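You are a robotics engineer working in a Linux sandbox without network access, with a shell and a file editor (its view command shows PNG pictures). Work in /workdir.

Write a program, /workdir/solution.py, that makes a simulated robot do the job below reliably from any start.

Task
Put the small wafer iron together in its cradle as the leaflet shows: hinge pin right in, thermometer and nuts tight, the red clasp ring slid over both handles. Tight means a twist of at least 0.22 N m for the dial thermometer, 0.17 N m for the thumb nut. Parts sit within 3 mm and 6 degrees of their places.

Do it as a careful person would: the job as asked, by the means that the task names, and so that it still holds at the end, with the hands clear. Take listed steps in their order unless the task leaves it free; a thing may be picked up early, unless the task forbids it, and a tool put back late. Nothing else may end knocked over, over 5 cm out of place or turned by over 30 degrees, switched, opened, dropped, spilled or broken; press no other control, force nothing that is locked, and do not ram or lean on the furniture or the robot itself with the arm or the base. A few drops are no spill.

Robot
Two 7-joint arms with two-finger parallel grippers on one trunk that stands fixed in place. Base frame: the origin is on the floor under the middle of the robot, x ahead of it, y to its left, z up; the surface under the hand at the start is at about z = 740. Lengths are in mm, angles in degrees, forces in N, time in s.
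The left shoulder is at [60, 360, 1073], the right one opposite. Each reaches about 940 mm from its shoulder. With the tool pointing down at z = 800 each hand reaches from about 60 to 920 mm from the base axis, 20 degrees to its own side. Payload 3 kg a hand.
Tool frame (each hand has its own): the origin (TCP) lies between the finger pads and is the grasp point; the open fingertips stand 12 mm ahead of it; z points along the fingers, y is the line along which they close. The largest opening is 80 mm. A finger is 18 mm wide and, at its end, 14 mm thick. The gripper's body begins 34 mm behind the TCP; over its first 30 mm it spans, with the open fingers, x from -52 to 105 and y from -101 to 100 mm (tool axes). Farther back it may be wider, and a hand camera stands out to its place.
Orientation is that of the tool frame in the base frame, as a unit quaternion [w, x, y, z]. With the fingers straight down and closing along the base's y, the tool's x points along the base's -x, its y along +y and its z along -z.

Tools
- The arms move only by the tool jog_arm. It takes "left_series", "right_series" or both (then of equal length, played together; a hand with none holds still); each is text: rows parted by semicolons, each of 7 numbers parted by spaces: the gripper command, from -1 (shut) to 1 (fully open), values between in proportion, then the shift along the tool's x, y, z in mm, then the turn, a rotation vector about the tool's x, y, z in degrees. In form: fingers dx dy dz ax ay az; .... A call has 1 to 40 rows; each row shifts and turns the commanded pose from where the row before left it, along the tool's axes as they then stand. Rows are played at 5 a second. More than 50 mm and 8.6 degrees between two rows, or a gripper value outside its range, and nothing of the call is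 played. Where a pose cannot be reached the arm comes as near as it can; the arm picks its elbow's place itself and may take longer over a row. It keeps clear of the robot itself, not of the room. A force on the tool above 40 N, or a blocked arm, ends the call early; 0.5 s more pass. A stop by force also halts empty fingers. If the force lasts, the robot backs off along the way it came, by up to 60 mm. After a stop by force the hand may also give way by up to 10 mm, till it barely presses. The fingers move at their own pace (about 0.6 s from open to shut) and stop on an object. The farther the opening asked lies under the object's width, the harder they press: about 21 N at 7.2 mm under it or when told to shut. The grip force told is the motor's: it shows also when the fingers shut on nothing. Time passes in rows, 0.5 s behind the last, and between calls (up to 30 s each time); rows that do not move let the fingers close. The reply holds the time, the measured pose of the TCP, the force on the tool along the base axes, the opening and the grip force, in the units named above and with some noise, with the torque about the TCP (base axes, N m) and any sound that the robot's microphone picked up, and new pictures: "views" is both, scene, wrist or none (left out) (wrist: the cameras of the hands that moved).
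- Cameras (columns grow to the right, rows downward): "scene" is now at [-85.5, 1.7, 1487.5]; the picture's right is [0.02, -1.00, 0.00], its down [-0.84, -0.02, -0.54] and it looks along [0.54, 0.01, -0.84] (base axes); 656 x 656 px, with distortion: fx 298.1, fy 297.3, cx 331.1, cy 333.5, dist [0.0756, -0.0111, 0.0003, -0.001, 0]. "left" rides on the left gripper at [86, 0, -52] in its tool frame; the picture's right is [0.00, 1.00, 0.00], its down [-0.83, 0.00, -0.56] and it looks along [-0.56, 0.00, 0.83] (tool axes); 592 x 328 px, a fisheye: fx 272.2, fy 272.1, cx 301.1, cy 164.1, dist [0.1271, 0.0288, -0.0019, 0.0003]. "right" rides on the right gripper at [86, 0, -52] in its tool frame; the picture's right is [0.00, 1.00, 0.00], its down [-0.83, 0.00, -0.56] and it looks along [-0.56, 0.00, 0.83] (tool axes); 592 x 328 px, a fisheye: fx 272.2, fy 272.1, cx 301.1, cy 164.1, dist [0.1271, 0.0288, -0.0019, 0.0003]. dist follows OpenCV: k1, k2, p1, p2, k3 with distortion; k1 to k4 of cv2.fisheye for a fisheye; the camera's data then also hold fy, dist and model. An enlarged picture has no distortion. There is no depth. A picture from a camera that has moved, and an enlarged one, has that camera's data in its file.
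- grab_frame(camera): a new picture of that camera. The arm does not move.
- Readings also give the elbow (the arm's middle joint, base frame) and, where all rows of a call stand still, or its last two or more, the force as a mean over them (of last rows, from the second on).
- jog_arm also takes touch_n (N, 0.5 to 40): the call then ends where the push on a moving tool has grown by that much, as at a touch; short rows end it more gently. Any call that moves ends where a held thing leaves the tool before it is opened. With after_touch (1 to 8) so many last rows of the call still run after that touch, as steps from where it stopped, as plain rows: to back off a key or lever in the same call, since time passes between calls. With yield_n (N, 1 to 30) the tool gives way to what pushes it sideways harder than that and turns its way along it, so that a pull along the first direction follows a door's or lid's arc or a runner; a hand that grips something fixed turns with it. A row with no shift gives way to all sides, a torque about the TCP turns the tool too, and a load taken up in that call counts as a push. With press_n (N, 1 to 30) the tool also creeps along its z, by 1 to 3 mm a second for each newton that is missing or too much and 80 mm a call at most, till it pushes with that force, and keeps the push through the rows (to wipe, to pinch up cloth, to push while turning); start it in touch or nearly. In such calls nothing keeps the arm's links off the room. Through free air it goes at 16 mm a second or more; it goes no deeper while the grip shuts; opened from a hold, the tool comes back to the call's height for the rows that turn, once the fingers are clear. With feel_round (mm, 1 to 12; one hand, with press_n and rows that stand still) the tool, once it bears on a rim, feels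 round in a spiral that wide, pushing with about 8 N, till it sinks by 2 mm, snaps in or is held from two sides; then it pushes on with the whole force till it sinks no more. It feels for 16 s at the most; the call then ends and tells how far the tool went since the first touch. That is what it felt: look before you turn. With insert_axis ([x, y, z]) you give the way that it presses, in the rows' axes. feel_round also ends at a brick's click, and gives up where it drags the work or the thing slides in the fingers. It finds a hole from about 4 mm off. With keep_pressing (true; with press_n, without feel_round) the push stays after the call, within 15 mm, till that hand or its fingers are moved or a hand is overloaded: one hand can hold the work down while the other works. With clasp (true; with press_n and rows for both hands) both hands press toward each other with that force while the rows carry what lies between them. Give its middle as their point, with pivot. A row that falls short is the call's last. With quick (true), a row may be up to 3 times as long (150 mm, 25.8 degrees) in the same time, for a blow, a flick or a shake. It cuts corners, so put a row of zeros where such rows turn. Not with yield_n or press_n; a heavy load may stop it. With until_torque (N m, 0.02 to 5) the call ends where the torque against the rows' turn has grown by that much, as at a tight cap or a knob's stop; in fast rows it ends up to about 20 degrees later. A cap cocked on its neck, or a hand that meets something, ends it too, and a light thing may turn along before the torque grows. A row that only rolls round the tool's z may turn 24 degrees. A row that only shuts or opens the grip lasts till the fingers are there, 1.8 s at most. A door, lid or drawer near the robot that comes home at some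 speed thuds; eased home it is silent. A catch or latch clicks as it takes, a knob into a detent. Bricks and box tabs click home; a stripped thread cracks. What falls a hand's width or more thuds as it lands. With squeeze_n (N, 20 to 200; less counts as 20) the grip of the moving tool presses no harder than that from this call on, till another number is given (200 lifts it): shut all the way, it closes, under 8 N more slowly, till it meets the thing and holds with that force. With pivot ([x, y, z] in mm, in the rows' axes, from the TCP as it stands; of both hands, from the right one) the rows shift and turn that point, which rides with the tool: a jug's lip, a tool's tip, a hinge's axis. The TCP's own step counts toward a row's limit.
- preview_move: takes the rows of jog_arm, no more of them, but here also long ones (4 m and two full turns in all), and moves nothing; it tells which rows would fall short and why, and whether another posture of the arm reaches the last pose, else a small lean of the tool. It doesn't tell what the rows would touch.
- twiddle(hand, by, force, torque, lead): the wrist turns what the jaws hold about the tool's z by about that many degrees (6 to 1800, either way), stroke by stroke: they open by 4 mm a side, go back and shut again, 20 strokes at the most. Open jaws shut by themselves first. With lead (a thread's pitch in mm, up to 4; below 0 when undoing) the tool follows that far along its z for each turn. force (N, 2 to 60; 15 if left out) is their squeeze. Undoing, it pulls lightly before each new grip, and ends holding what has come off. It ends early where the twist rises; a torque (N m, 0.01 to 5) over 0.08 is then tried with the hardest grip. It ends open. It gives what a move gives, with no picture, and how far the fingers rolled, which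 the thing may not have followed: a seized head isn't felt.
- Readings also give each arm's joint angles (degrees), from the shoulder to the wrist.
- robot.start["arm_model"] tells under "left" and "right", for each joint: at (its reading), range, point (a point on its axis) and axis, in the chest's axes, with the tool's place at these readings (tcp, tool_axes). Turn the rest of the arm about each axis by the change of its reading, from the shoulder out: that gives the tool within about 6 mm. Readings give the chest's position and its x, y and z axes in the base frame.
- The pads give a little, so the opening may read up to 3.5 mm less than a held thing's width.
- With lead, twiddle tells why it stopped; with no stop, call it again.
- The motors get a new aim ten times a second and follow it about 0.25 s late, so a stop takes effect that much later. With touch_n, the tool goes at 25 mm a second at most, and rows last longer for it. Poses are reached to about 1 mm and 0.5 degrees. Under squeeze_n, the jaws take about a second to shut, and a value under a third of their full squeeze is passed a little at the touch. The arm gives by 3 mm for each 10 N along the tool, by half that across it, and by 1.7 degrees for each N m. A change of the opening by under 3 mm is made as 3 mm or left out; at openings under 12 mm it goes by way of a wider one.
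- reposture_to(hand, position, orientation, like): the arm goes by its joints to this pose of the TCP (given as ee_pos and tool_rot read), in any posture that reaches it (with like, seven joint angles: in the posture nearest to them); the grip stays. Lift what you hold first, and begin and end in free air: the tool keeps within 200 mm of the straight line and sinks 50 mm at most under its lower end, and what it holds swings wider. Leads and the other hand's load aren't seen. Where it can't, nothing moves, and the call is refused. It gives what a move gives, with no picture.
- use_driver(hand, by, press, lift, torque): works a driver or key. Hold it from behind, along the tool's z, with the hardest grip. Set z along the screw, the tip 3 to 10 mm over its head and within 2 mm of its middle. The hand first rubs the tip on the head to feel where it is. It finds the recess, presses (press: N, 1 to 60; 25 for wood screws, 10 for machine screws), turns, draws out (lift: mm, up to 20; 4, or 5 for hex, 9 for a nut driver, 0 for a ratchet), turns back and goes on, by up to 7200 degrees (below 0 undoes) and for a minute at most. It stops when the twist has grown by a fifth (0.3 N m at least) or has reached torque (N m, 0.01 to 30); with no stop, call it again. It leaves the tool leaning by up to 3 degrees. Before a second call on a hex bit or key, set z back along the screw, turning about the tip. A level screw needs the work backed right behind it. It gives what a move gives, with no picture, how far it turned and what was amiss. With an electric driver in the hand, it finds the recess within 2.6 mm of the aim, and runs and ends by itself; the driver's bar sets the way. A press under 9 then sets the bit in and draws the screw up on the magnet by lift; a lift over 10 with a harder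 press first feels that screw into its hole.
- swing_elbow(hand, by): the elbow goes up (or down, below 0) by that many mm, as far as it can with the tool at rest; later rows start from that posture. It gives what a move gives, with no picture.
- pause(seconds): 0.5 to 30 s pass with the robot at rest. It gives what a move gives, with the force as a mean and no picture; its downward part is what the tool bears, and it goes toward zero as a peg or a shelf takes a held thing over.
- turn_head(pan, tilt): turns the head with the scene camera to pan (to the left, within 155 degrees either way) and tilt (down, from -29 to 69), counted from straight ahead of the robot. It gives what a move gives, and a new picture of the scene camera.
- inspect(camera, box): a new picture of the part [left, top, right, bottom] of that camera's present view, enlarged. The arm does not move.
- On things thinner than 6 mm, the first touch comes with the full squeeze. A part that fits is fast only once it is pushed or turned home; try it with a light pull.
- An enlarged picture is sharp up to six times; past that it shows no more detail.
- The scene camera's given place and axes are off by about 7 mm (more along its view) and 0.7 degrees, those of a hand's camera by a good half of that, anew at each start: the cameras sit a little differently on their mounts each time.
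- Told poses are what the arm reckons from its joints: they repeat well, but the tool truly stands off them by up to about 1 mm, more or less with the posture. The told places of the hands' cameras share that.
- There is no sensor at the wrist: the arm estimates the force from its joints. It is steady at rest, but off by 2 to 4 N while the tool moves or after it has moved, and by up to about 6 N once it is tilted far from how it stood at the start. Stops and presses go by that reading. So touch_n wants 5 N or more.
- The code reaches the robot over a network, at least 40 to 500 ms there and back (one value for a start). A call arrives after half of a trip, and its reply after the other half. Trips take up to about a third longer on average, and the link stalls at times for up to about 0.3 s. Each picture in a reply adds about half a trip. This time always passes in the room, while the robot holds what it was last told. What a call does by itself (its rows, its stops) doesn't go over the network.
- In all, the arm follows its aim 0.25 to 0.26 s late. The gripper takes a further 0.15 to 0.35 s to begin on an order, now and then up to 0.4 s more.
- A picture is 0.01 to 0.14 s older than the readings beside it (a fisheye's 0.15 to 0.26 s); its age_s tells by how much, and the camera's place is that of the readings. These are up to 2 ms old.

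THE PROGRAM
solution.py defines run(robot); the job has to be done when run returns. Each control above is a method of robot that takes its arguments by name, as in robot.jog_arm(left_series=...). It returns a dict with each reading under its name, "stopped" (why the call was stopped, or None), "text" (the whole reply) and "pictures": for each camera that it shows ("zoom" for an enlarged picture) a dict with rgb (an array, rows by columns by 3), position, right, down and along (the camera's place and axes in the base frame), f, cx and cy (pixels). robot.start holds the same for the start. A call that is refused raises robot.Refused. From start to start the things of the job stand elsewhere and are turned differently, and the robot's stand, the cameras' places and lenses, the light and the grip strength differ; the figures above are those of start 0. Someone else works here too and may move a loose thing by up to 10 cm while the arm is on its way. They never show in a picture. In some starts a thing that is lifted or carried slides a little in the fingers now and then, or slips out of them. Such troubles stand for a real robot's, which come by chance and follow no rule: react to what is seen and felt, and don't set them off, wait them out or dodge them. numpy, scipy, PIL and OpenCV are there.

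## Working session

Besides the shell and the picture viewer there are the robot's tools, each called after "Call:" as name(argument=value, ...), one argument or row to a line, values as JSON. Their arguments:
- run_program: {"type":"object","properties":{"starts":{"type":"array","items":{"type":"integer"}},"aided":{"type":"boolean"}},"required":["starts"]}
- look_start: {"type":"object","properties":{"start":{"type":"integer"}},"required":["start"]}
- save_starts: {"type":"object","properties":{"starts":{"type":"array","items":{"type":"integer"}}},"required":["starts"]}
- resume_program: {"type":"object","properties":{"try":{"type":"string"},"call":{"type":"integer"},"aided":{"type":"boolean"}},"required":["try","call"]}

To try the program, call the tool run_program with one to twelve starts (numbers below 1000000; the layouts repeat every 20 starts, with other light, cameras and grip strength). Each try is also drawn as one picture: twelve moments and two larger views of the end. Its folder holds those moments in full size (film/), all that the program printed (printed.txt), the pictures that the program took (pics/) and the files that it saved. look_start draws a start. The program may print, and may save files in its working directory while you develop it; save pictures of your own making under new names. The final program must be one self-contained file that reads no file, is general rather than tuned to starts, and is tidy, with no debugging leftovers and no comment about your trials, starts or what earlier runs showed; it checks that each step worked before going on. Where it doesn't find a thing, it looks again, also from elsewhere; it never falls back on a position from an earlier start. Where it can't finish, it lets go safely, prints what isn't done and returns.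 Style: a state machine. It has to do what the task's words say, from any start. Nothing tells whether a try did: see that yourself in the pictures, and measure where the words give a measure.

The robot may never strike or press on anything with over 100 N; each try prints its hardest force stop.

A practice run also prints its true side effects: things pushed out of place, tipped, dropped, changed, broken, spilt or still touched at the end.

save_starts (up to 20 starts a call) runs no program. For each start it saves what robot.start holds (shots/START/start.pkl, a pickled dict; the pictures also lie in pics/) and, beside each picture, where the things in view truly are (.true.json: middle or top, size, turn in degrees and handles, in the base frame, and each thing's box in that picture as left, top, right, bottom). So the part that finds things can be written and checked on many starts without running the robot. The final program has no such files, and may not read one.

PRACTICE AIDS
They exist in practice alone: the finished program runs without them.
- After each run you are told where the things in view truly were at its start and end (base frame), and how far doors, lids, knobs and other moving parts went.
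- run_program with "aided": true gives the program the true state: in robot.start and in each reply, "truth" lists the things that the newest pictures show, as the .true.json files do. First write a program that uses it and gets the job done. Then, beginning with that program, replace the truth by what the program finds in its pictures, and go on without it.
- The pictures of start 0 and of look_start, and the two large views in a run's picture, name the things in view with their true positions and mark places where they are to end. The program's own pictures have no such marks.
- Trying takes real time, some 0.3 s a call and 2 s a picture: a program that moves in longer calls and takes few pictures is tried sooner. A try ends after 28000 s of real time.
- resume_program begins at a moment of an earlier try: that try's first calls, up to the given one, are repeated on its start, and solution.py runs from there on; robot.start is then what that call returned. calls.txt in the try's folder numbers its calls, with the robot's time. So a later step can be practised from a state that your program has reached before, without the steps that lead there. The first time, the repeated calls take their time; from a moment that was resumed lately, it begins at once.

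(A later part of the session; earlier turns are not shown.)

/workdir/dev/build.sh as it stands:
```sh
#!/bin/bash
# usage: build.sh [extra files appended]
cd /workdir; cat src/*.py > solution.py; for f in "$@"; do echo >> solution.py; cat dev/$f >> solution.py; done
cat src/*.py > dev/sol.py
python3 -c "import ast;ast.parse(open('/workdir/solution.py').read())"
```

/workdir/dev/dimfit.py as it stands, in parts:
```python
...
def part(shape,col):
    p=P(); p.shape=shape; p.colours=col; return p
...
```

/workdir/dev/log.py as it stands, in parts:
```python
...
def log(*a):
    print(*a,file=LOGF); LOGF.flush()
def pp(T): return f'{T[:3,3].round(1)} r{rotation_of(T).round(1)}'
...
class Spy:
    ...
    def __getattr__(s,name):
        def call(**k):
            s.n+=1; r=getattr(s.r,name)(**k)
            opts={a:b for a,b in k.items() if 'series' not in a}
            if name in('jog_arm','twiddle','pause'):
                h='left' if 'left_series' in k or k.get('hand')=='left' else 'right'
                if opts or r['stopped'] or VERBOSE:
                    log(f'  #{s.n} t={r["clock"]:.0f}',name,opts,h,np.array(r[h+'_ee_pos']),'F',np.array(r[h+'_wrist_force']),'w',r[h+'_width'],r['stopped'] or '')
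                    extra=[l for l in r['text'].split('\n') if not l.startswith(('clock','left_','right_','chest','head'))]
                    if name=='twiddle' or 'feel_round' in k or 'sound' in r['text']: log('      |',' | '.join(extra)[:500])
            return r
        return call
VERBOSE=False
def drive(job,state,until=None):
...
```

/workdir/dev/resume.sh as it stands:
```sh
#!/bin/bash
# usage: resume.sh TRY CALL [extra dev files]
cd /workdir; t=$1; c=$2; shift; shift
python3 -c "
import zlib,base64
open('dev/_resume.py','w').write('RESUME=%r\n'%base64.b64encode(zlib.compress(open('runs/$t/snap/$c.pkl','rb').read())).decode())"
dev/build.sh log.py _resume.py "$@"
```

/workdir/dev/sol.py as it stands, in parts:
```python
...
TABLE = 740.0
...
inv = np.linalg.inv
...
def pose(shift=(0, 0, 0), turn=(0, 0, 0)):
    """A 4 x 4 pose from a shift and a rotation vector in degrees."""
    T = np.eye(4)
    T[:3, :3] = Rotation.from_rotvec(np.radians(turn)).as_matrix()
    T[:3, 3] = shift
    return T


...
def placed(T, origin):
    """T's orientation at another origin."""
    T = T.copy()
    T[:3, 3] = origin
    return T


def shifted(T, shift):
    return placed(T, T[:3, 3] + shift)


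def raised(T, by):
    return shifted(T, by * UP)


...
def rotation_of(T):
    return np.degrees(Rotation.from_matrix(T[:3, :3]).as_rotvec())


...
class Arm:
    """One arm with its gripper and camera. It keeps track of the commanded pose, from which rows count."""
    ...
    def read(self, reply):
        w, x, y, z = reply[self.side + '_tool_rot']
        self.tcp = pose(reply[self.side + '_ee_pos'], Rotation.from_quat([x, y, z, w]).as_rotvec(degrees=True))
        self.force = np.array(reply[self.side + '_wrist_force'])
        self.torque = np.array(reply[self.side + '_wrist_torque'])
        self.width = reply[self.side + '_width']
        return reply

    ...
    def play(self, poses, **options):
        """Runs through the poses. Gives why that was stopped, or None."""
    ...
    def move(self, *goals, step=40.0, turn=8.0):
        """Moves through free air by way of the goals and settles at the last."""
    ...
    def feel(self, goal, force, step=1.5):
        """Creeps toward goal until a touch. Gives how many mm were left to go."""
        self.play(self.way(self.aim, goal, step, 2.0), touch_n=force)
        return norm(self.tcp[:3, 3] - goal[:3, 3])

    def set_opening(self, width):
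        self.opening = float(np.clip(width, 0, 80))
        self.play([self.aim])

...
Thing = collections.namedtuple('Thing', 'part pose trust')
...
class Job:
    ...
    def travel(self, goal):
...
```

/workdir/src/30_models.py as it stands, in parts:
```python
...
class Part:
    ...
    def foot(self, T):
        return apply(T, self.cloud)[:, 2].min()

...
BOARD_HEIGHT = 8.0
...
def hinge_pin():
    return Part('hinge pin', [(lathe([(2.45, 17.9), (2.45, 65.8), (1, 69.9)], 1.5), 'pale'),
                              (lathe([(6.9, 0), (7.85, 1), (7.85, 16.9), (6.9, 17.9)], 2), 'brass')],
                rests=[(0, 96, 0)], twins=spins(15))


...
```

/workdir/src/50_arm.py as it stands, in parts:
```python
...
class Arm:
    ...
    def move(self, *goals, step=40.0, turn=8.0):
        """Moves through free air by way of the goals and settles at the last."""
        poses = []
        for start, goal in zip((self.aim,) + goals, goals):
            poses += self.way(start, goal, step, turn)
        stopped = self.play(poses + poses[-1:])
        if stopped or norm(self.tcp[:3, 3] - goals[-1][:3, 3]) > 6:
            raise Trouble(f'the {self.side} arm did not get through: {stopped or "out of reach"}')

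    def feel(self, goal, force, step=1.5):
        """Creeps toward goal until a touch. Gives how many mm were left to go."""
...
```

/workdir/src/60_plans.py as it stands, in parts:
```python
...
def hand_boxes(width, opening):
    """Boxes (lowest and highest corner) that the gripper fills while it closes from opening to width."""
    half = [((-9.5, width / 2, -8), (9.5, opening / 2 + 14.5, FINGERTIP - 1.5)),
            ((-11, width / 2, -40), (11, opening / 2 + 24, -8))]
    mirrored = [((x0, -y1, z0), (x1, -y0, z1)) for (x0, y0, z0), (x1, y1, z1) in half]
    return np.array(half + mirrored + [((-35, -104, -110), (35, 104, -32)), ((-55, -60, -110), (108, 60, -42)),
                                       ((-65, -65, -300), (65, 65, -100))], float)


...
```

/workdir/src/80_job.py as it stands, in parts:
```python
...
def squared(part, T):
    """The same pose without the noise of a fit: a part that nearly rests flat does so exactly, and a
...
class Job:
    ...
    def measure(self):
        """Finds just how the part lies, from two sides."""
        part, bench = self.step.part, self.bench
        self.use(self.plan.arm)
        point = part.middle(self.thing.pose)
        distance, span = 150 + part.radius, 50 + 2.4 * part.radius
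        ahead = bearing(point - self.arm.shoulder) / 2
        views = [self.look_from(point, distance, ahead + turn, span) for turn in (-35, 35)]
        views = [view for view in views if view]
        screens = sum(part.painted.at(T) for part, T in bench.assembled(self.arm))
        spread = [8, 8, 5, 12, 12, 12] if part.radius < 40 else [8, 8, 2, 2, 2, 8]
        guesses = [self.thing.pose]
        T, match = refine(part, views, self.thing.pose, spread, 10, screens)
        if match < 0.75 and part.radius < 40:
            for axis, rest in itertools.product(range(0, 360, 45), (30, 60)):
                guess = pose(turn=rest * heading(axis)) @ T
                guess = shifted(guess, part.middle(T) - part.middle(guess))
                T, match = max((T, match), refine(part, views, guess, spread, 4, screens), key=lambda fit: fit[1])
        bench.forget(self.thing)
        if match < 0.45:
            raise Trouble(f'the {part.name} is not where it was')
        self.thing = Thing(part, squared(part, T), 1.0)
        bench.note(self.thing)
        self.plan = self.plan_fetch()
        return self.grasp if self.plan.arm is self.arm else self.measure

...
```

```bash
cd /workdir; cut -c1-260 runs/010_start20/log.txt; echo; cut -c1-260 runs/010_start35/log.txt | tail -22
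```

```text
== find_iron  (call 0)
    fit lower half [1] [17.09  0.63  0.   -0.    0.    0.96] 0.61
    fit leaflet [1] [-5.6  -1.92  0.    0.   -0.    0.08] 0.6
== calibrate  (call 4)
    fit lower half [2, 3, 4, 5, 6] [ 4.19 -1.26  0.12  0.02 -0.   -3.12  1.05 -2.11 10.   -0.24  0.17  0.06 -0.03] 0.74
    fit lower half [7, 8, 9, 10, 11] [ 4.14 -1.19 -0.   -0.02  0.   -2.87  3.13  1.34  3.17  0.25  0.03 -0.17 -0.23] 0.72
    fit lower half [12] [ 3.3  -6.01 -3.01 -0.77  0.29  1.41] 0.84
== survey  (call 27)
    stock 13 1.6s parts board(423,-242 0.59) upper plate(413,267 0.26) heat cover(663,315 0.36) hinge pin(420,-178 0.68) thermometer(641,-256 0.68) thumb nut(449,-246 0.73) spacer(475,-64 0.76) spacer(362,-44 0.75)
    stock 14 1.2s upper plate(413,267 0.26) parts board(423,-243 0.76) heat cover(663,315 0.36) handle grip(584,-391 0.70) hinge pin(420,-178 0.68) thermometer(641,-256 0.68) clasp ring(446,-464 0.52) thumb nut(404,-396 0.75) thumb nut(449,-246 0.73) spacer(47
    stock 15 1.4s parts board(423,-243 0.76) handle grip(584,-391 0.70) hinge pin(420,-178 0.68) thermometer(641,-256 0.68) clasp ring(446,-464 0.52) thumb nut(404,-396 0.75) thumb nut(449,-246 0.73) upper plate(405,266 0.59) heat cover(663,314 0.76) spacer(47
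== choose  (call 30)
    plan upper plate 0.0s right 1.6 open 36 take [399. 185. 767.] yaw 175 sw [-0.  0.] put [592.  75. 802.] yaw 0 sw [0. 0.]
== measure upper plate (call 30)
    fit upper plate [16, 17] [-0.7  -3.21 -1.06  0.09  0.12  0.74] 0.8
    plan upper plate 0.0s right 1.6 open 36 take [398. 181. 766.] yaw 176 sw [-0.  0.] put [592.  75. 802.] yaw 0 sw [0. 0.]
== grasp upper plate (call 34)
    fit upper plate [18] [ 0.41 -0.5  -0.07 -0.   -0.    0.06] 0.78
  #38 t=90 jog_arm {'touch_n': 8} right [398.7 180.8 765.1] F [ 0.7 -0.2  3.4] w 36.3 
== insert upper plate (call 40)
    fit upper plate [19] [ 0.27 -0.16  0.15  0.01 -0.05  0.15] 0.77
  #45 t=111 jog_arm {'touch_n': 10} right [592.   74.5 800.5] F [-1.  -2.7  5. ] w 21.4 
== let_go upper plate (call 45)
== check upper plate (call 47)
    fit upper plate [20] [ 0.38 -0.68 -1.38  0.09  0.26 -0.21] 0.79
== choose upper plate (call 48)
    plan hinge pin 1.1s left 4.2 open 29.5 take [ 391. -176.  764.] yaw -3 sw [0. 6.] put [558. 173. 791.] yaw -0 sw [30. -0.]
== measure hinge pin (call 48)
    fit hinge pin [21, 22] [ 4.12 -4.25 -2.91 -2.08 -6.08  2.79] 0.85
    plan hinge pin 1.4s left 4.8 open 29.5 take [ 395. -180.  762.] yaw -0 sw [ 0. -0.] put [558. 173. 791.] yaw -0 sw [30. -0.]
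== grasp hinge pin (call 53)
    fit hinge pin [23] [-0.07 -0.21  0.01 -0.    0.    0.  ] 0.77
  #57 t=140 jog_arm {'touch_n': 8} left [ 394.1 -180.6  760.4] F [ 0.1 -2.4  2. ] w 29.7 
  #58 t=141 jog_arm {} left [ 393.6 -180.1  760.4] F [-2.   0.1  2.7] w 20.9 stopped in row 1 (left hand): the force on the tool passed its limit at 40 N (the readings are from after the stop); the commanded pose is now the measured one
!! trouble the fingers missed the hinge pin

== find_iron  (call 0)
    fit lower half [1] [17.42 -2.35  0.    0.   -0.    0.15] 0.6
    fit leaflet [1] [ 1.52  1.57 -0.   -0.    0.    1.01] 0.74
== calibrate  (call 4)
    fit lower half [2, 3, 4, 5, 6] [ 7.38  6.93  0.05  0.02 -0.01 -1.95  0.01 -1.25  2.92 -0.22  0.07  0.02 -0.33] 0.77
    fit lower half [7, 8, 9, 10, 11] [ 7.68  6.75 -0.01 -0.01 -0.   -2.    1.47  0.36 -0.81 -0.24 -0.   -0.41 -0.37] 0.75
    fit lower half [12] [-7.85 -5.39  2.26 -0.82  0.06  1.32] 0.82
== survey  (call 27)
    stock 13 0.9s parts board(466,-249 0.62) heat cover(698,249 0.62) handle grip(608,-383 0.29) hinge pin(460,-184 0.73) thermometer(712,-334 0.67) thumb nut(492,-251 0.73) spacer(798,-392 0.76) spacer(535,-274 0.76)
    stock 14 1.1s parts board(466,-249 0.67) heat cover(698,249 0.62) handle grip(608,-383 0.71) hinge pin(460,-184 0.73) thermometer(712,-334 0.67) clasp ring(411,-432 0.68) thumb nut(492,-251 0.73) thumb nut(523,-362 0.53) spacer(535,-274 0.77) spacer(798,-3
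    stock 15 1.2s parts board(466,-249 0.67) handle grip(608,-383 0.71) hinge pin(460,-184 0.73) thermometer(712,-334 0.67) clasp ring(411,-432 0.68) thumb nut(492,-251 0.73) thumb nut(523,-362 0.53) spacer(535,-274 0.77) spacer(798,-392 0.76) upper plate(418,
== choose  (call 30)
    plan upper plate 0.0s left 1.2 open 36 take [440. 272. 767.] yaw -16 sw [-0.  0.] put [642.  25. 802.] yaw 0 sw [-0. -0.]
== measure upper plate (call 30)
    fit upper plate [16, 17] [-1.61 -2.28 -0.88 -0.05  0.07  0.49] 0.81
    plan upper plate 0.0s left 1.2 open 36 take [439. 269. 766.] yaw -16 sw [-0.  0.] put [642.  25. 802.] yaw 0 sw [-0. -0.]
== grasp upper plate (call 34)
    fit upper plate [18] [ 0.17  0.36 -0.24  0.    0.    0.24] 0.8
  #38 t=76 jog_arm {'touch_n': 8} left [439.  269.5 765.5] F [-0.5  0.3  6.3] w 35.7 
== insert upper plate (call 40)
  #41 t=81 jog_arm {} left [480.2 220.4 858.1] F [ 1.4  0.4 -1.2] w 0.0 stopped in row 6 (left hand): the held thing left the tool; the commanded pose is now the measured one
!! trouble the left arm did not get through: stopped in row 6 (left hand): the held thing left the tool; the commanded pose is now the measured one
```

```bash
cd /workdir; python3 dev/vw.py 010_start20 16-27 -c 4 -s 400
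```

```text
(no output)
```

View /tmp/m.png

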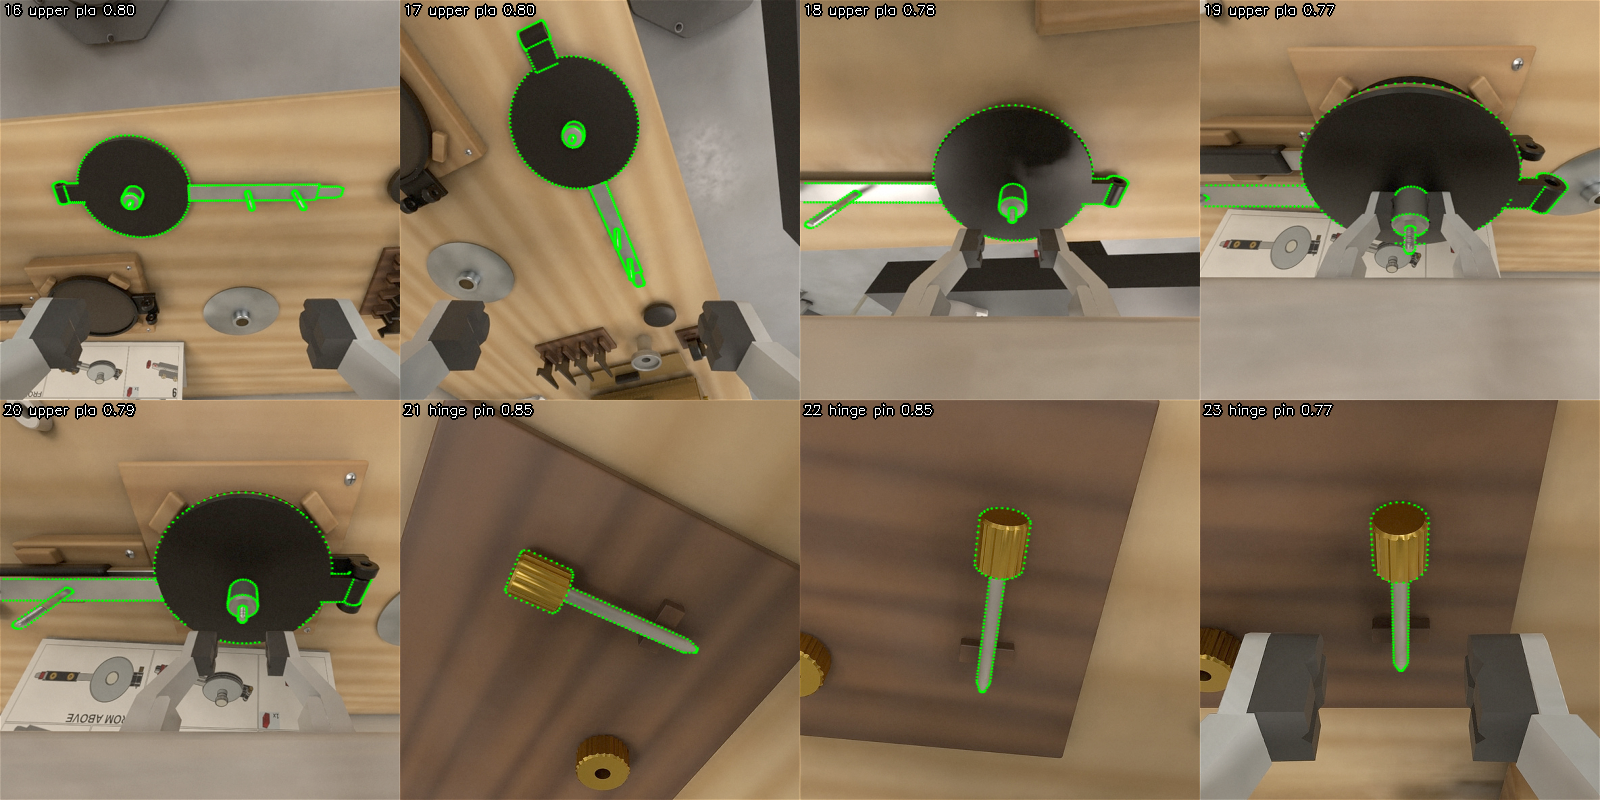

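```bash
cd /workdir; python3 dev/vw.py 010_start20 21-23 -c 3 -s 560 -z 0.55 -raw; cp /tmp/m.png /tmp/a.png; ls runs/010_start35 runs/010_start35/film; tail -8 runs/010_start35/calls.txt;  tail -8 runs/010_start20/calls.txt
```

```text
runs/010_start35:
calls.txt
film
film.png
fits.pkl
log.txt
pics
printed.txt
snap
solution.py
views.pkl

runs/010_start35/film:
00_0s.png
01_5s.png
02_7s.png
03_21s.png
04_29s.png
05_38s.png
06_46s.png
07_54s.png
08_59s.png
09_72s.png
10_77s.png
11_81s.png
34 68.4 s inspect
35 71.7 s jog_arm
36 71.7 s inspect
37 73.1 s jog_arm
38 76.2 s jog_arm
39 77.4 s jog_arm
40 79.2 s jog_arm
41 81.1 s jog_arm
51 127.2 s inspect
52 130.7 s jog_arm
53 131.0 s inspect
54 135.2 s jog_arm
55 135.4 s inspect
56 136.9 s jog_arm
57 140.3 s jog_arm
58 141.4 s jog_arm
```

View /tmp/a.png

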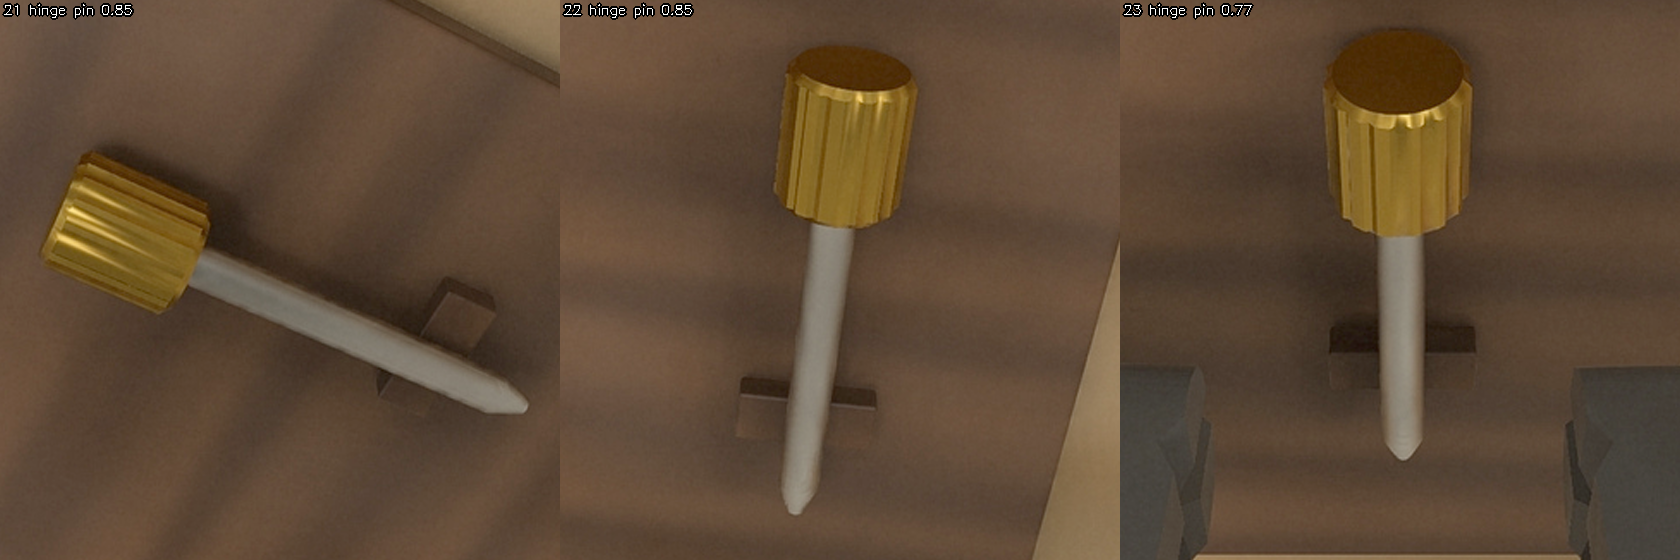

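View /workdir/runs/010_start35/film.png

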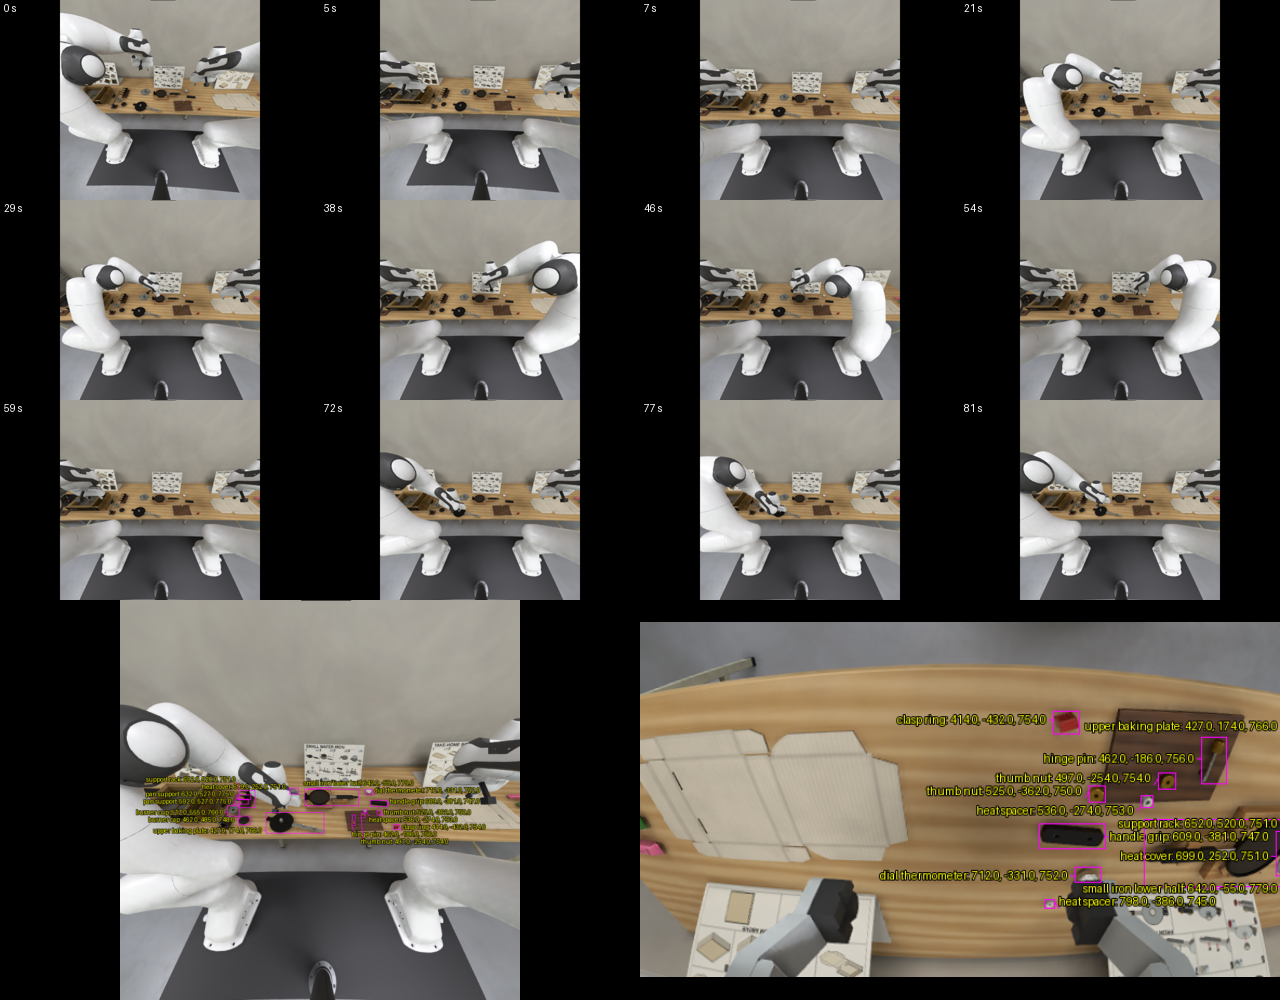

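```bash
cd /workdir; python3 - <<'E'
p='dev/log.py'; s=open(p).read()
a=s.index("            opts={a:b"); b=s.index("            return r\n")
s=s[:a]+'''            s.last=r
            if name in('twiddle','pause','reposture_to'):
                log(f'  #{s.n} t={r["clock"]:.0f}',name,k,'|',extra(r))
'''+s[b:]
s=s.replace("VERBOSE=False",'''VERBOSE=True
def extra(r): return ' | '.join(l for l in r['text'].split('\\n') if not l.startswith(('clock','left_','right_','chest','head')))[:600]
_play=Arm.play
def _pl(self,poses,**o):
    st=_play(self,poses,**o); r=self.robot.last; g=poses[-1]
    if o or st or VERBOSE:
        log(f'  #{self.robot.n} t={r["clock"]:.0f} {self.side[0]} n{len(poses)}',*([o] if o else []),self.tcp[:3,3],'err',self.tcp[:3,3]-g[:3,3],rotation_of(self.tcp@inv(g)).round(1),'F',self.force,'T',self.torque,'w',self.width,r[self.side+'_finger_force'],extra(r))
    return st
Arm.play=_pl''')
open(p,'w').write(s)
E
cat > dev/h1.py <<'E'
def HOOK(job,state):
    arm=job.arm; plan=job.plan
    arm.opening=plan.opening
    job.travel(plan.take@pose((0,0,-45)))
    log(pp(plan.take))
    for z in (-20,-10,-6,-3):
        arm.feel(plan.take@pose((0,0,z)),8,2.5)
    arm.play([arm.aim]*3)
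    arm.set_opening(0)
    arm.set_opening(30)
    T=shifted(arm.aim,(-30,0,0))
    arm.move(raised(arm.aim,20),raised(T,20),T,step=10)
    for w in (60,30,10,0):
        arm.move(T,step=5)
        arm.set_opening(w)
        arm.feel(raised(T,-10),6,0.5)
    arm.move(raised(T,20))
    return None
E
ls runs/010_start20/snap; dev/resume.sh 010_start20 53 h1.py
```

```text
27.pkl
30.pkl
34.pkl
4.pkl
40.pkl
45.pkl
47.pkl
48.pkl
53.pkl
```

Call:
resume_program(
  try="010_start20",
  call=53,
)

```text
start 20: the program ran to its end; ended at 172 s after 22 calls; force stops 0; side effects: none; picture: runs/011_start20/film.png
truly, at the start (base frame, mm): upper baking plate middle [404.0, 263.0, 766.0], turned 86.0 degrees; hinge pin middle [424.0, -180.0, 756.0], turned -90.0 degrees; heat cover middle [663.0, 319.0, 751.0], turned -4.0 degrees; handle grip middle [588.0, -387.0, 747.0], turned 124.0 degrees; clasp ring middle [447.0, -456.0, 754.0], turned 149.0 degrees; heat spacer middle [364.0, -48.0, 745.0], turned -113.0 degrees; heat spacer middle [477.0, -66.0, 745.0], turned -14.0 degrees; dial thermometer middle [643.0, -254.0, 752.0], turned 140.0 degrees; thumb nut middle [457.0, -250.0, 754.0], turned -90.0 degrees; thumb nut middle [414.0, -399.0, 746.0], turned 157.0 degrees; small iron lower half middle [592.0, -5.0, 779.0], turned -90.0 degrees; iron parts board middle [427.0, -245.0, 746.0], turned -90.0 degrees; leaflet middle [823.0, -14.0, 873.0], turned -95.0 degrees
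truly, at the end (base frame, mm): upper baking plate middle [592.0, -7.0, 801.0], turned -90.0 degrees; hinge pin middle [424.0, -180.0, 756.0], turned -90.0 degrees; heat cover middle [663.0, 319.0, 751.0], turned -4.0 degrees; handle grip middle [588.0, -387.0, 747.0], turned 124.0 degrees; clasp ring middle [447.0, -456.0, 754.0], turned 149.0 degrees; heat spacer middle [364.0, -48.0, 745.0], turned -113.0 degrees; heat spacer middle [477.0, -66.0, 745.0], turned -14.0 degrees; dial thermometer middle [643.0, -254.0, 752.0], turned 140.0 degrees; thumb nut middle [457.0, -250.0, 754.0], turned -90.0 degrees; thumb nut middle [414.0, -399.0, 746.0], turned 157.0 degrees; iron parts board middle [427.0, -245.0, 746.0], turned -90.0 degrees; small iron lower half middle [592.0, -5.0, 779.0], turned -90.0 degrees; take-home box lid flap middle [502.0, -622.0, 741.0], turned to 0.0 degrees (shut 90.0, open 0.0); take-home box left lid wing middle [399.0, -717.0, 741.0], turned to 0.0 degrees (shut 90.0, open 0.0); take-home box lid middle [502.0, -720.0, 741.0], turned to 0.0 degrees (shut 90.0, open 0.0); take-home box left back ear middle [389.0, -824.0, 741.0], turned to 0.0 degrees (shut 90.0, open 0.0)
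truly, parts that move: take-home box lid flap turns from 90 (shut) to 0 (open) degrees: 0 at the start, 0 to 0 on the way, 0 at the end; take-home box left lid wing turns from 90 (shut) to 0 (open) degrees: 0 at the start, 0 to 0 on the way, 0 at the end; take-home box lid turns from 90 (shut) to 0 (open) degrees: 0 at the start, 0 to 0 on the way, 0 at the end; take-home box left back ear turns from 90 (shut) to 0 (open) degrees: 0 at the start, 0 to 0 on the way, 0 at the end
```

```bash
cd /workdir; cut -c1-230 runs/011_start20/log.txt
```

```text
  #54 t=134 l n5 [ 394.  -180.2  805. ] err [-0.74 -0.17 -1.74] [0.  0.1 0.1] F [ 1.1 -1.3  0. ] T [0.21 0.06 0.04] w 29.7 0.1 left joints allow a turn about the tool's z of: [300.0, -90.0]
[ 394.8 -180.   761.7] r[  0.4 179.9  -0. ]
  #55 t=136 l n10 {'touch_n': 8} [ 393.8 -180.6  780.3] err [-1.   -0.57 -1.44] [0.  0.1 0.1] F [ 2.4 -0.2  0.1] T [0.14 0.18 0.06] w 29.7 0.1 left joints allow a turn about the tool's z of: [300.0, -90.0]
  #56 t=138 l n5 {'touch_n': 8} [ 394.1 -180.3  769.5] err [-0.72 -0.27 -2.24] [0.  0.2 0.2] F [ 1.4 -1.8  2.4] T [0.22 0.16 0.07] w 29.7 0.0 left joints allow a turn about the tool's z of: [300.0, -90.0]
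  #57 t=139 l n2 {'touch_n': 8} [ 394.2 -180.5  766.3] err [-0.63 -0.47 -1.44] [0.  0.1 0.2] F [ 1.3 -1.5  1.4] T [ 0.18  0.07 -0.04] w 29.7 0.0 left joints allow a turn about the tool's z of: [300.0, -90.0]
  #58 t=140 l n2 {'touch_n': 8} [ 394.4 -180.5  763.5] err [-0.44 -0.47 -1.24] [0.  0.1 0.2] F [ 1.2 -1.7  1.8] T [ 0.2   0.01 -0.02] w 29.7 0.1 left joints allow a turn about the tool's z of: [300.0, -90.0]
  #59 t=142 l n3 [ 394.4 -180.4  763.6] err [-0.44 -0.37 -1.14] [0.  0.1 0.2] F [ 1.1 -1.7  1.8] T [ 0.19  0.   -0.02] w 29.7 0.0 left joints allow a turn about the tool's z of: [300.0, -90.0]
  #60 t=143 l n1 [ 394.4 -180.4  763.5] err [-0.44 -0.37 -1.24] [0.  0.2 0.2] F [ 1.2 -1.8  1.9] T [ 0.2   0.02 -0.03] w 14.5 42.0 left joints allow a turn about the tool's z of: [300.0, -90.0]
  #61 t=144 l n1 [ 394.4 -180.4  763.6] err [-0.44 -0.37 -1.14] [0.  0.1 0.2] F [ 1.1 -1.7  1.9] T [ 0.22  0.   -0.01] w 30.6 0.0 left joints allow a turn about the tool's z of: [300.0, -90.0]
  #62 t=146 l n8 [ 363.7 -180.4  762.9] err [-1.14 -0.37 -1.84] [0.  0.2 0.2] F [ 0.  -0.2  0.9] T [0.   0.12 0.14] w 30.6 0.1 left joints allow a turn about the tool's z of: [310.0, -90.0]
  #63 t=148 l n2 [ 363.7 -180.4  762.9] err [-1.14 -0.37 -1.84] [0.  0.2 0.2] F [ 0.1 -0.2  0.9] T [-0.01  0.11  0.14] w 30.6 0.2 left joints allow a turn about the tool's z of: [310.0, -90.0]
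  #64 t=149 l n1 [ 363.7 -180.4  762.9] err [-1.14 -0.37 -1.84] [0.  0.2 0.2] F [ 0.  -0.1  0.9] T [-0.01  0.12  0.13] w 60.5 0.1 left joints allow a turn about the tool's z of: [310.0, -90.0]
  #65 t=152 l n20 {'touch_n': 6} [ 364.  -180.7  760.7] err [-0.84 -0.67  5.96] [0.  0.2 0.2] F [ 0.2  0.3 -0.3] T [-0.01  0.14  0.11] w 60.5 0.1 left joints allow a turn about the tool's z of: [310.0, -90.0] | stopped in row 12 (
  #66 t=153 l n2 [ 364.7 -179.4  763.8] err [-0.14  0.63 -0.94] [ 0.  -0.3 -0.3] F [ 1.6 -0.1 -0.7] T [-0.04  0.09  0.03] w 60.5 0.1 left joints allow a turn about the tool's z of: [310.0, -90.0]
  #67 t=155 l n1 [ 364.7 -179.4  764.2] err [-0.14  0.63 -0.54] [ 0.  -0.3 -0.3] F [ 0.4 -0.8  0.5] T [ 0.05 -0.02  0.03] w 30.6 0.0 left joints allow a turn about the tool's z of: [310.0, -90.0]
  #68 t=158 l n20 {'touch_n': 6} [ 364.9 -179.5  760.7] err [0.06 0.53 5.96] [ 0.  -0.3 -0.3] F [ 1.1 -2.4  0.3] T [0.23 0.17 0.01] w 30.6 0.1 left joints allow a turn about the tool's z of: [310.0, -90.0] | stopped in row 14 (lef
  #69 t=160 l n2 [ 364.9 -179.5  764. ] err [ 0.06  0.53 -0.74] [0.  0.1 0.2] F [ 1.5 -1.1  2.2] T [0.11 0.18 0.09] w 30.6 0.1 left joints allow a turn about the tool's z of: [310.0, -90.0]
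  #70 t=161 l n1 [ 365.1 -179.9  764.4] err [ 0.26  0.13 -0.34] [0.  0.2 0.2] F [1.4 0.5 0.9] T [0.   0.15 0.03] w 10.6 0.0 left joints allow a turn about the tool's z of: [310.0, -90.0]
  #71 t=164 l n20 {'touch_n': 6} [ 365.2 -180.   760.4] err [0.36 0.03 5.66] [0.  0.1 0.2] F [0.3 0.1 0.9] T [-0.01  0.09  0.06] w 10.6 0.1 left joints allow a turn about the tool's z of: [310.0, -90.0] | stopped in row 13 (left h
  #72 t=165 l n2 [ 364.3 -180.   764.5] err [-0.54  0.03 -0.24] [0.  0.2 0.2] F [3.  0.3 1.1] T [ 0.1   0.31 -0.07] w 10.6 0.0 left joints allow a turn about the tool's z of: [310.0, -90.0]
  #73 t=167 l n1 [ 364.3 -180.   764.6] err [-0.54  0.03 -0.14] [0.  0.2 0.2] F [3.  0.2 1.2] T [ 0.11  0.31 -0.07] w 0.0 28.5 left joints allow a turn about the tool's z of: [310.0, -90.0]
  #74 t=170 l n20 {'touch_n': 6} [ 364.3 -179.9  760.5] err [-0.54  0.13  5.76] [0.  0.2 0.2] F [ 1.9 -1.3  0.1] T [0.19 0.23 0.03] w 0.0 28.4 left joints allow a turn about the tool's z of: [310.0, -90.0] | stopped in row 15 (lef
  #75 t=172 l n2 [ 364.7 -180.   784.2] err [-0.14  0.03 -0.54] [ 0.  -0.2 -0.3] F [ 0.7 -0.6  1.4] T [0.12 0.08 0.1 ] w 0.0 28.8 left joints allow a turn about the tool's z of: [310.0, -90.0]
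```

```bash
cd /workdir; python3 - <<'E'
p='src/50_arm.py'; s=open(p).read()
s=s.replace("""{stopped or "out of reach"}')
""","""{stopped or "out of reach"}')
        self.aim = placed(self.aim, self.tcp[:3, 3])
""")
open(p,'w').write(s)
p='src/60_plans.py'; s=open(p).read()
s=s.replace("FINGERTIP - 1.5))","FINGERTIP - 1))")
open(p,'w').write(s)
p='src/30_models.py'; s=open(p).read()
s=s.replace("rests=[(0, 96, 0)]","rests=[(0, 90, 0), (0, 96, 0)]")
open(p,'w').write(s)
p='src/80_job.py'; s=open(p).read()
s=s.replace("""        self.thing = Thing(part, squared(part, T), 1.0)
""","""        T = squared(part, T)
        level = min((TABLE, TABLE + BOARD_HEIGHT), key=lambda level: abs(level - part.foot(T)))
        self.thing = Thing(part, raised(T, max(0, level - part.foot(T))), 1.0)
""")
open(p,'w').write(s)
p='dev/log.py'; s=open(p).read()
s=s.replace("('clock','left_','right_','chest','head')","('clock','left_','right_','chest','head','left joints','right joints')")
open(p,'w').write(s)
E
dev/resume.sh 010_start20 48
```

```text
(no output)
```

Call:
resume_program(
  try="010_start20",
  call=48,
)

```text
start 20: the program ran to its end; ended at 193 s after 32 calls; force stops 0; side effects: si cover is still touched; picture: runs/012_start20/film.png
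truly, at the start (base frame, mm): upper baking plate middle [404.0, 263.0, 766.0], turned 86.0 degrees; hinge pin middle [424.0, -180.0, 756.0], turned -90.0 degrees; heat cover middle [663.0, 319.0, 751.0], turned -4.0 degrees; handle grip middle [588.0, -387.0, 747.0], turned 124.0 degrees; clasp ring middle [447.0, -456.0, 754.0], turned 149.0 degrees; heat spacer middle [364.0, -48.0, 745.0], turned -113.0 degrees; heat spacer middle [477.0, -66.0, 745.0], turned -14.0 degrees; dial thermometer middle [643.0, -254.0, 752.0], turned 140.0 degrees; thumb nut middle [457.0, -250.0, 754.0], turned -90.0 degrees; thumb nut middle [414.0, -399.0, 746.0], turned 157.0 degrees; small iron lower half middle [592.0, -5.0, 779.0], turned -90.0 degrees; iron parts board middle [427.0, -245.0, 746.0], turned -90.0 degrees; leaflet middle [823.0, -14.0, 873.0], turned -95.0 degrees
truly, at the end (base frame, mm): upper baking plate middle [592.0, -7.0, 801.0], turned -91.0 degrees; hinge pin middle [588.0, 169.0, 784.0], turned -91.0 degrees; heat cover middle [593.0, 74.0, 816.0], turned -34.0 degrees; handle grip middle [588.0, -387.0, 747.0], turned 124.0 degrees; clasp ring middle [447.0, -456.0, 754.0], turned 149.0 degrees; heat spacer middle [364.0, -48.0, 745.0], turned -113.0 degrees; heat spacer middle [477.0, -66.0, 745.0], turned -14.0 degrees; dial thermometer middle [643.0, -254.0, 752.0], turned 140.0 degrees; thumb nut middle [457.0, -250.0, 754.0], turned -90.0 degrees; thumb nut middle [414.0, -399.0, 746.0], turned 157.0 degrees; small iron lower half middle [592.0, -5.0, 779.0], turned -91.0 degrees; leaflet middle [823.0, -14.0, 873.0], turned -95.0 degrees; take-home box lid flap middle [502.0, -622.0, 741.0], turned to 0.0 degrees (shut 90.0, open 0.0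); take-home box left lid wing middle [399.0, -717.0, 741.0], turned to 0.0 degrees (shut 90.0, open 0.0); take-home box lid middle [502.0, -720.0, 741.0], turned to 0.0 degrees (shut 90.0, open 0.0); iron parts board middle [427.0, -245.0, 746.0], turned -90.0 degrees
truly, parts that move: take-home box lid flap turns from 90 (shut) to 0 (open) degrees: 0 at the start, 0 to 0 on the way, 0 at the end; take-home box left lid wing turns from 90 (shut) to 0 (open) degrees: 0 at the start, 0 to 0 on the way, 0 at the end; take-home box lid turns from 90 (shut) to 0 (open) degrees: 0 at the start, 0 to 0 on the way, 0 at the end; take-home box left back ear turns from 90 (shut) to 0 (open) degrees: 0 at the start, 0 to 0 on the way, 0 at the end
trouble the heat cover stuck 18 mm short call 80
```

```bash
cd /workdir; cut -c1-330 runs/012_start20/log.txt
```

```text
== measure hinge pin (call 48)
  #49 t=120 r n21 [ 376.8 -560.4 1047.5] err [-3.2 -0.4 -2.5] [ 0.   0.1 -0.5] F [1.2 0.9 0. ] T [-0.02  0.11  0.08] w 28.5 0.2 
  #50 t=126 l n22 [ 415.7 -172.9  861. ] err [-1.35 -1.06 -1.54] [ 0.1 -0.1  0. ] F [ 0.1 -0.3  0.8] T [0.13 0.01 0.1 ] w 80.0 0.2 
  #52 t=130 l n13 [ 414.3 -177.6  862.8] err [0.71 0.72 0.26] [-0.1  0.2 -0. ] F [ 2.3 -1.9  1.7] T [0.19 0.24 0.02] w 80.0 0.1 
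    fit hinge pin [21, 22] [ 3.78 -4.12 -2.04  5.6  -6.05  2.38] 0.77
    plan hinge pin 1.1s left 4.2 open 29.5 take [ 395. -180.  763.] yaw -0 sw [0. 0.] put [558. 173. 791.] yaw -0 sw [30. -0.]
== grasp hinge pin (call 53)
  #54 t=134 l n5 [ 394.1 -180.   808.5] err [-0.52 -0.1   0.46] [-0.1  0.1 -0.1] F [-0.1 -1.8  0.8] T [ 0.24 -0.03 -0.08] w 29.7 0.0 
    fit hinge pin [23] [-0.87 -0.22 -0.04 -0.    0.    0.  ] 0.79
  #56 t=135 l n3 [ 394.1 -180.1  794.9] err [ 0.38  0.01 -0.1 ] [-0.1  0.1 -0.1] F [ 1.3 -0.8  2.2] T [0.07 0.11 0.05] w 29.7 0.1 
  #57 t=139 l n13 {'touch_n': 8} [ 394.6 -180.3  762.1] err [ 0.93 -0.19 -0.9 ] [-0.1  0.1 -0.1] F [ 0.4 -2.2  1.1] T [ 0.29 -0.01  0.07] w 29.7 0.1 
  #58 t=140 l n1 [ 394.6 -180.3  762.2] err [ 0.93 -0.19 -0.8 ] [-0.1  0.1 -0.1] F [ 0.5 -2.3  1. ] T [0.3  0.   0.05] w 14.5 41.5 
  #59 t=142 l n6 [ 393.8 -179.8  787.2] err [ 0.13  0.31 -0.8 ] [-0.1  0.1 -0.1] F [ 1.5 -0.6 -0.7] T [ 0.07  0.1  -0.06] w 14.5 42.5 
== insert hinge pin (call 59)
  #60 t=147 l n20 [499.9 172.  789.4] err [ 0.99 -0.36 -0.69] [ 0.1 -0.1 -0.2] F [ 2.1  0.3 -0.4] T [ 0.17 -0.03 -0.11] w 14.5 42.1 
    fit hinge pin [24] [-0.01 -0.2   0.44  0.    1.16  1.06] 0.66
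  #62 t=149 l n3 [501.  172.6 790.4] err [-0.77 -0.3  -0.03] [ 0.1 -0.1 -0.3] F [ 3.1 -0.3  0.2] T [ 0.28  0.1  -0.21] w 14.5 42.3 
  #63 t=158 l n40 {'touch_n': 20} [558.7 172.7 790.7] err [-1.57 -0.03  0.27] [-0.   0.2 -0.3] F [-2.4 -2.  -2.8] T [ 0.01  0.23 -0.38] w 14.5 42.0 
== let_go hinge pin (call 63)
  #64 t=160 l n1 [558.7 172.8 790.7] err [-1.57  0.07  0.27] [-0.   0.2 -0.5] F [ 2.8 -0.4 -1.3] T [ 0.04  0.18 -0.19] w 21.4 0.1 
  #65 t=162 l n6 [560.2 198.8 834. ] err [0.77 1.   0.31] [0.1 0.1 0.2] F [ 4.8 -1.1  0.3] T [ 0.22  0.25 -0.27] w 21.4 0.1 
== check hinge pin (call 65)
    fit hinge pin [25] [-0.1   0.23 -0.43  0.01  0.   -0.15] 0.92
== choose hinge pin (call 66)
    plan heat cover 0.6s left 1.6 open 46 take [663. 314. 763.] yaw -45 sw [ 0. -0.] put [592.  74. 809.] yaw -75 sw [0. 0.]
== measure heat cover (call 66)
  #67 t=165 l n10 [645.  328.7 888.6] err [0.11 0.44 0.38] [-0.  -0.1 -0.2] F [4.7 0.4 1.7] T [ 0.1   0.39 -0.04] w 21.4 0.0 
  #69 t=169 l n13 [643.7 302.  888.5] err [-0.21 -0.14  0.28] [-0.1  0.1 -0.1] F [2.1 0.5 0.7] T [0.03 0.15 0.04] w 21.4 0.0 
    fit heat cover [26, 27] [-0.72  4.19 -0.67  0.14 -0.46 -0.7 ] 0.54
    plan heat cover 0.5s left 1.6 open 46 take [662. 319. 763.] yaw -45 sw [-0. -0.] put [592.  74. 809.] yaw -75 sw [0. 0.]
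== grasp heat cover (call 70)
  #71 t=174 l n14 [662.8 318.3 807.1] err [ 0.58 -0.36 -0.5 ] [-0.2  0.1 -0.2] F [ 2.2 -0.7  0.6] T [0.16 0.12 0.03] w 46.5 0.1 
    fit heat cover [28] [ 0.12  0.44 -0.26  0.    0.    0.  ] 0.63
  #73 t=176 l n3 [661.7 319.8 794.5] err [-0.64  0.7   0.16] [-0.2  0.1 -0.2] F [2.2 0.5 1.5] T [0.08 0.22 0.15] w 46.5 0.1 
  #74 t=180 l n13 {'touch_n': 8} [663.1 318.3 762. ] err [ 0.76 -0.8  -0.34] [-0.2  0.1 -0.2] F [ 2.4 -0.1  1.8] T [0.13 0.31 0.  ] w 46.5 0.1 
  #75 t=181 l n1 [663.  318.2 761.7] err [ 0.66 -0.9  -0.64] [-0.2  0.1 -0.2] F [ 2.3 -0.1  1.8] T [0.13 0.25 0.01] w 33.4 41.8 
  #76 t=183 l n6 [662.5 318.5 786.6] err [ 0.16 -0.6  -0.74] [-0.2  0.1 -0.2] F [ 1.   0.  -1.4] T [-0.02  0.06  0.12] w 33.4 42.3 
== insert heat cover (call 76)
  #77 t=187 l n16 [592.8  72.8 850.9] err [ 0.08 -0.36  0.21] [-0.3 -0.2  0.1] F [ 0.3 -1.1  2.3] T [ 0.29 -0.03  0.05] w 33.4 42.1 
    fit heat cover [29] [-0.46 -0.43  1.02 -0.11  0.34 -0.  ] 0.74
    fit upper plate [29] [ 0.5   0.06  0.02  0.01  0.   -0.28] 0.71
  #79 t=189 l n3 [593.4  74.1 848.9] err [-0.13  0.19  0.17] [-0.1  0.1 -0. ] F [ 1.6 -1.7 -0.4] T [0.35 0.27 0.01] w 33.4 41.5 
  #80 t=193 l n28 {'touch_n': 7.0} [593.   74.3 826.2] err [-0.35  0.31 17.97] [-0.1  0.1 -0. ] F [ 1.4 -2.   0. ] T [0.38 0.1  0.01] w 33.4 41.6 stopped in row 18 (left hand): the force on the tool changed by as much as was asked; the commanded pose now lies on the row's line, as far along as the tool got
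!! trouble the heat cover stuck 18 mm short
```

```bash
cd /workdir; python3 dev/vw.py 012_start20 24-29 -c 3 -s 520 -z 0.8
```

```text
(no output)
```

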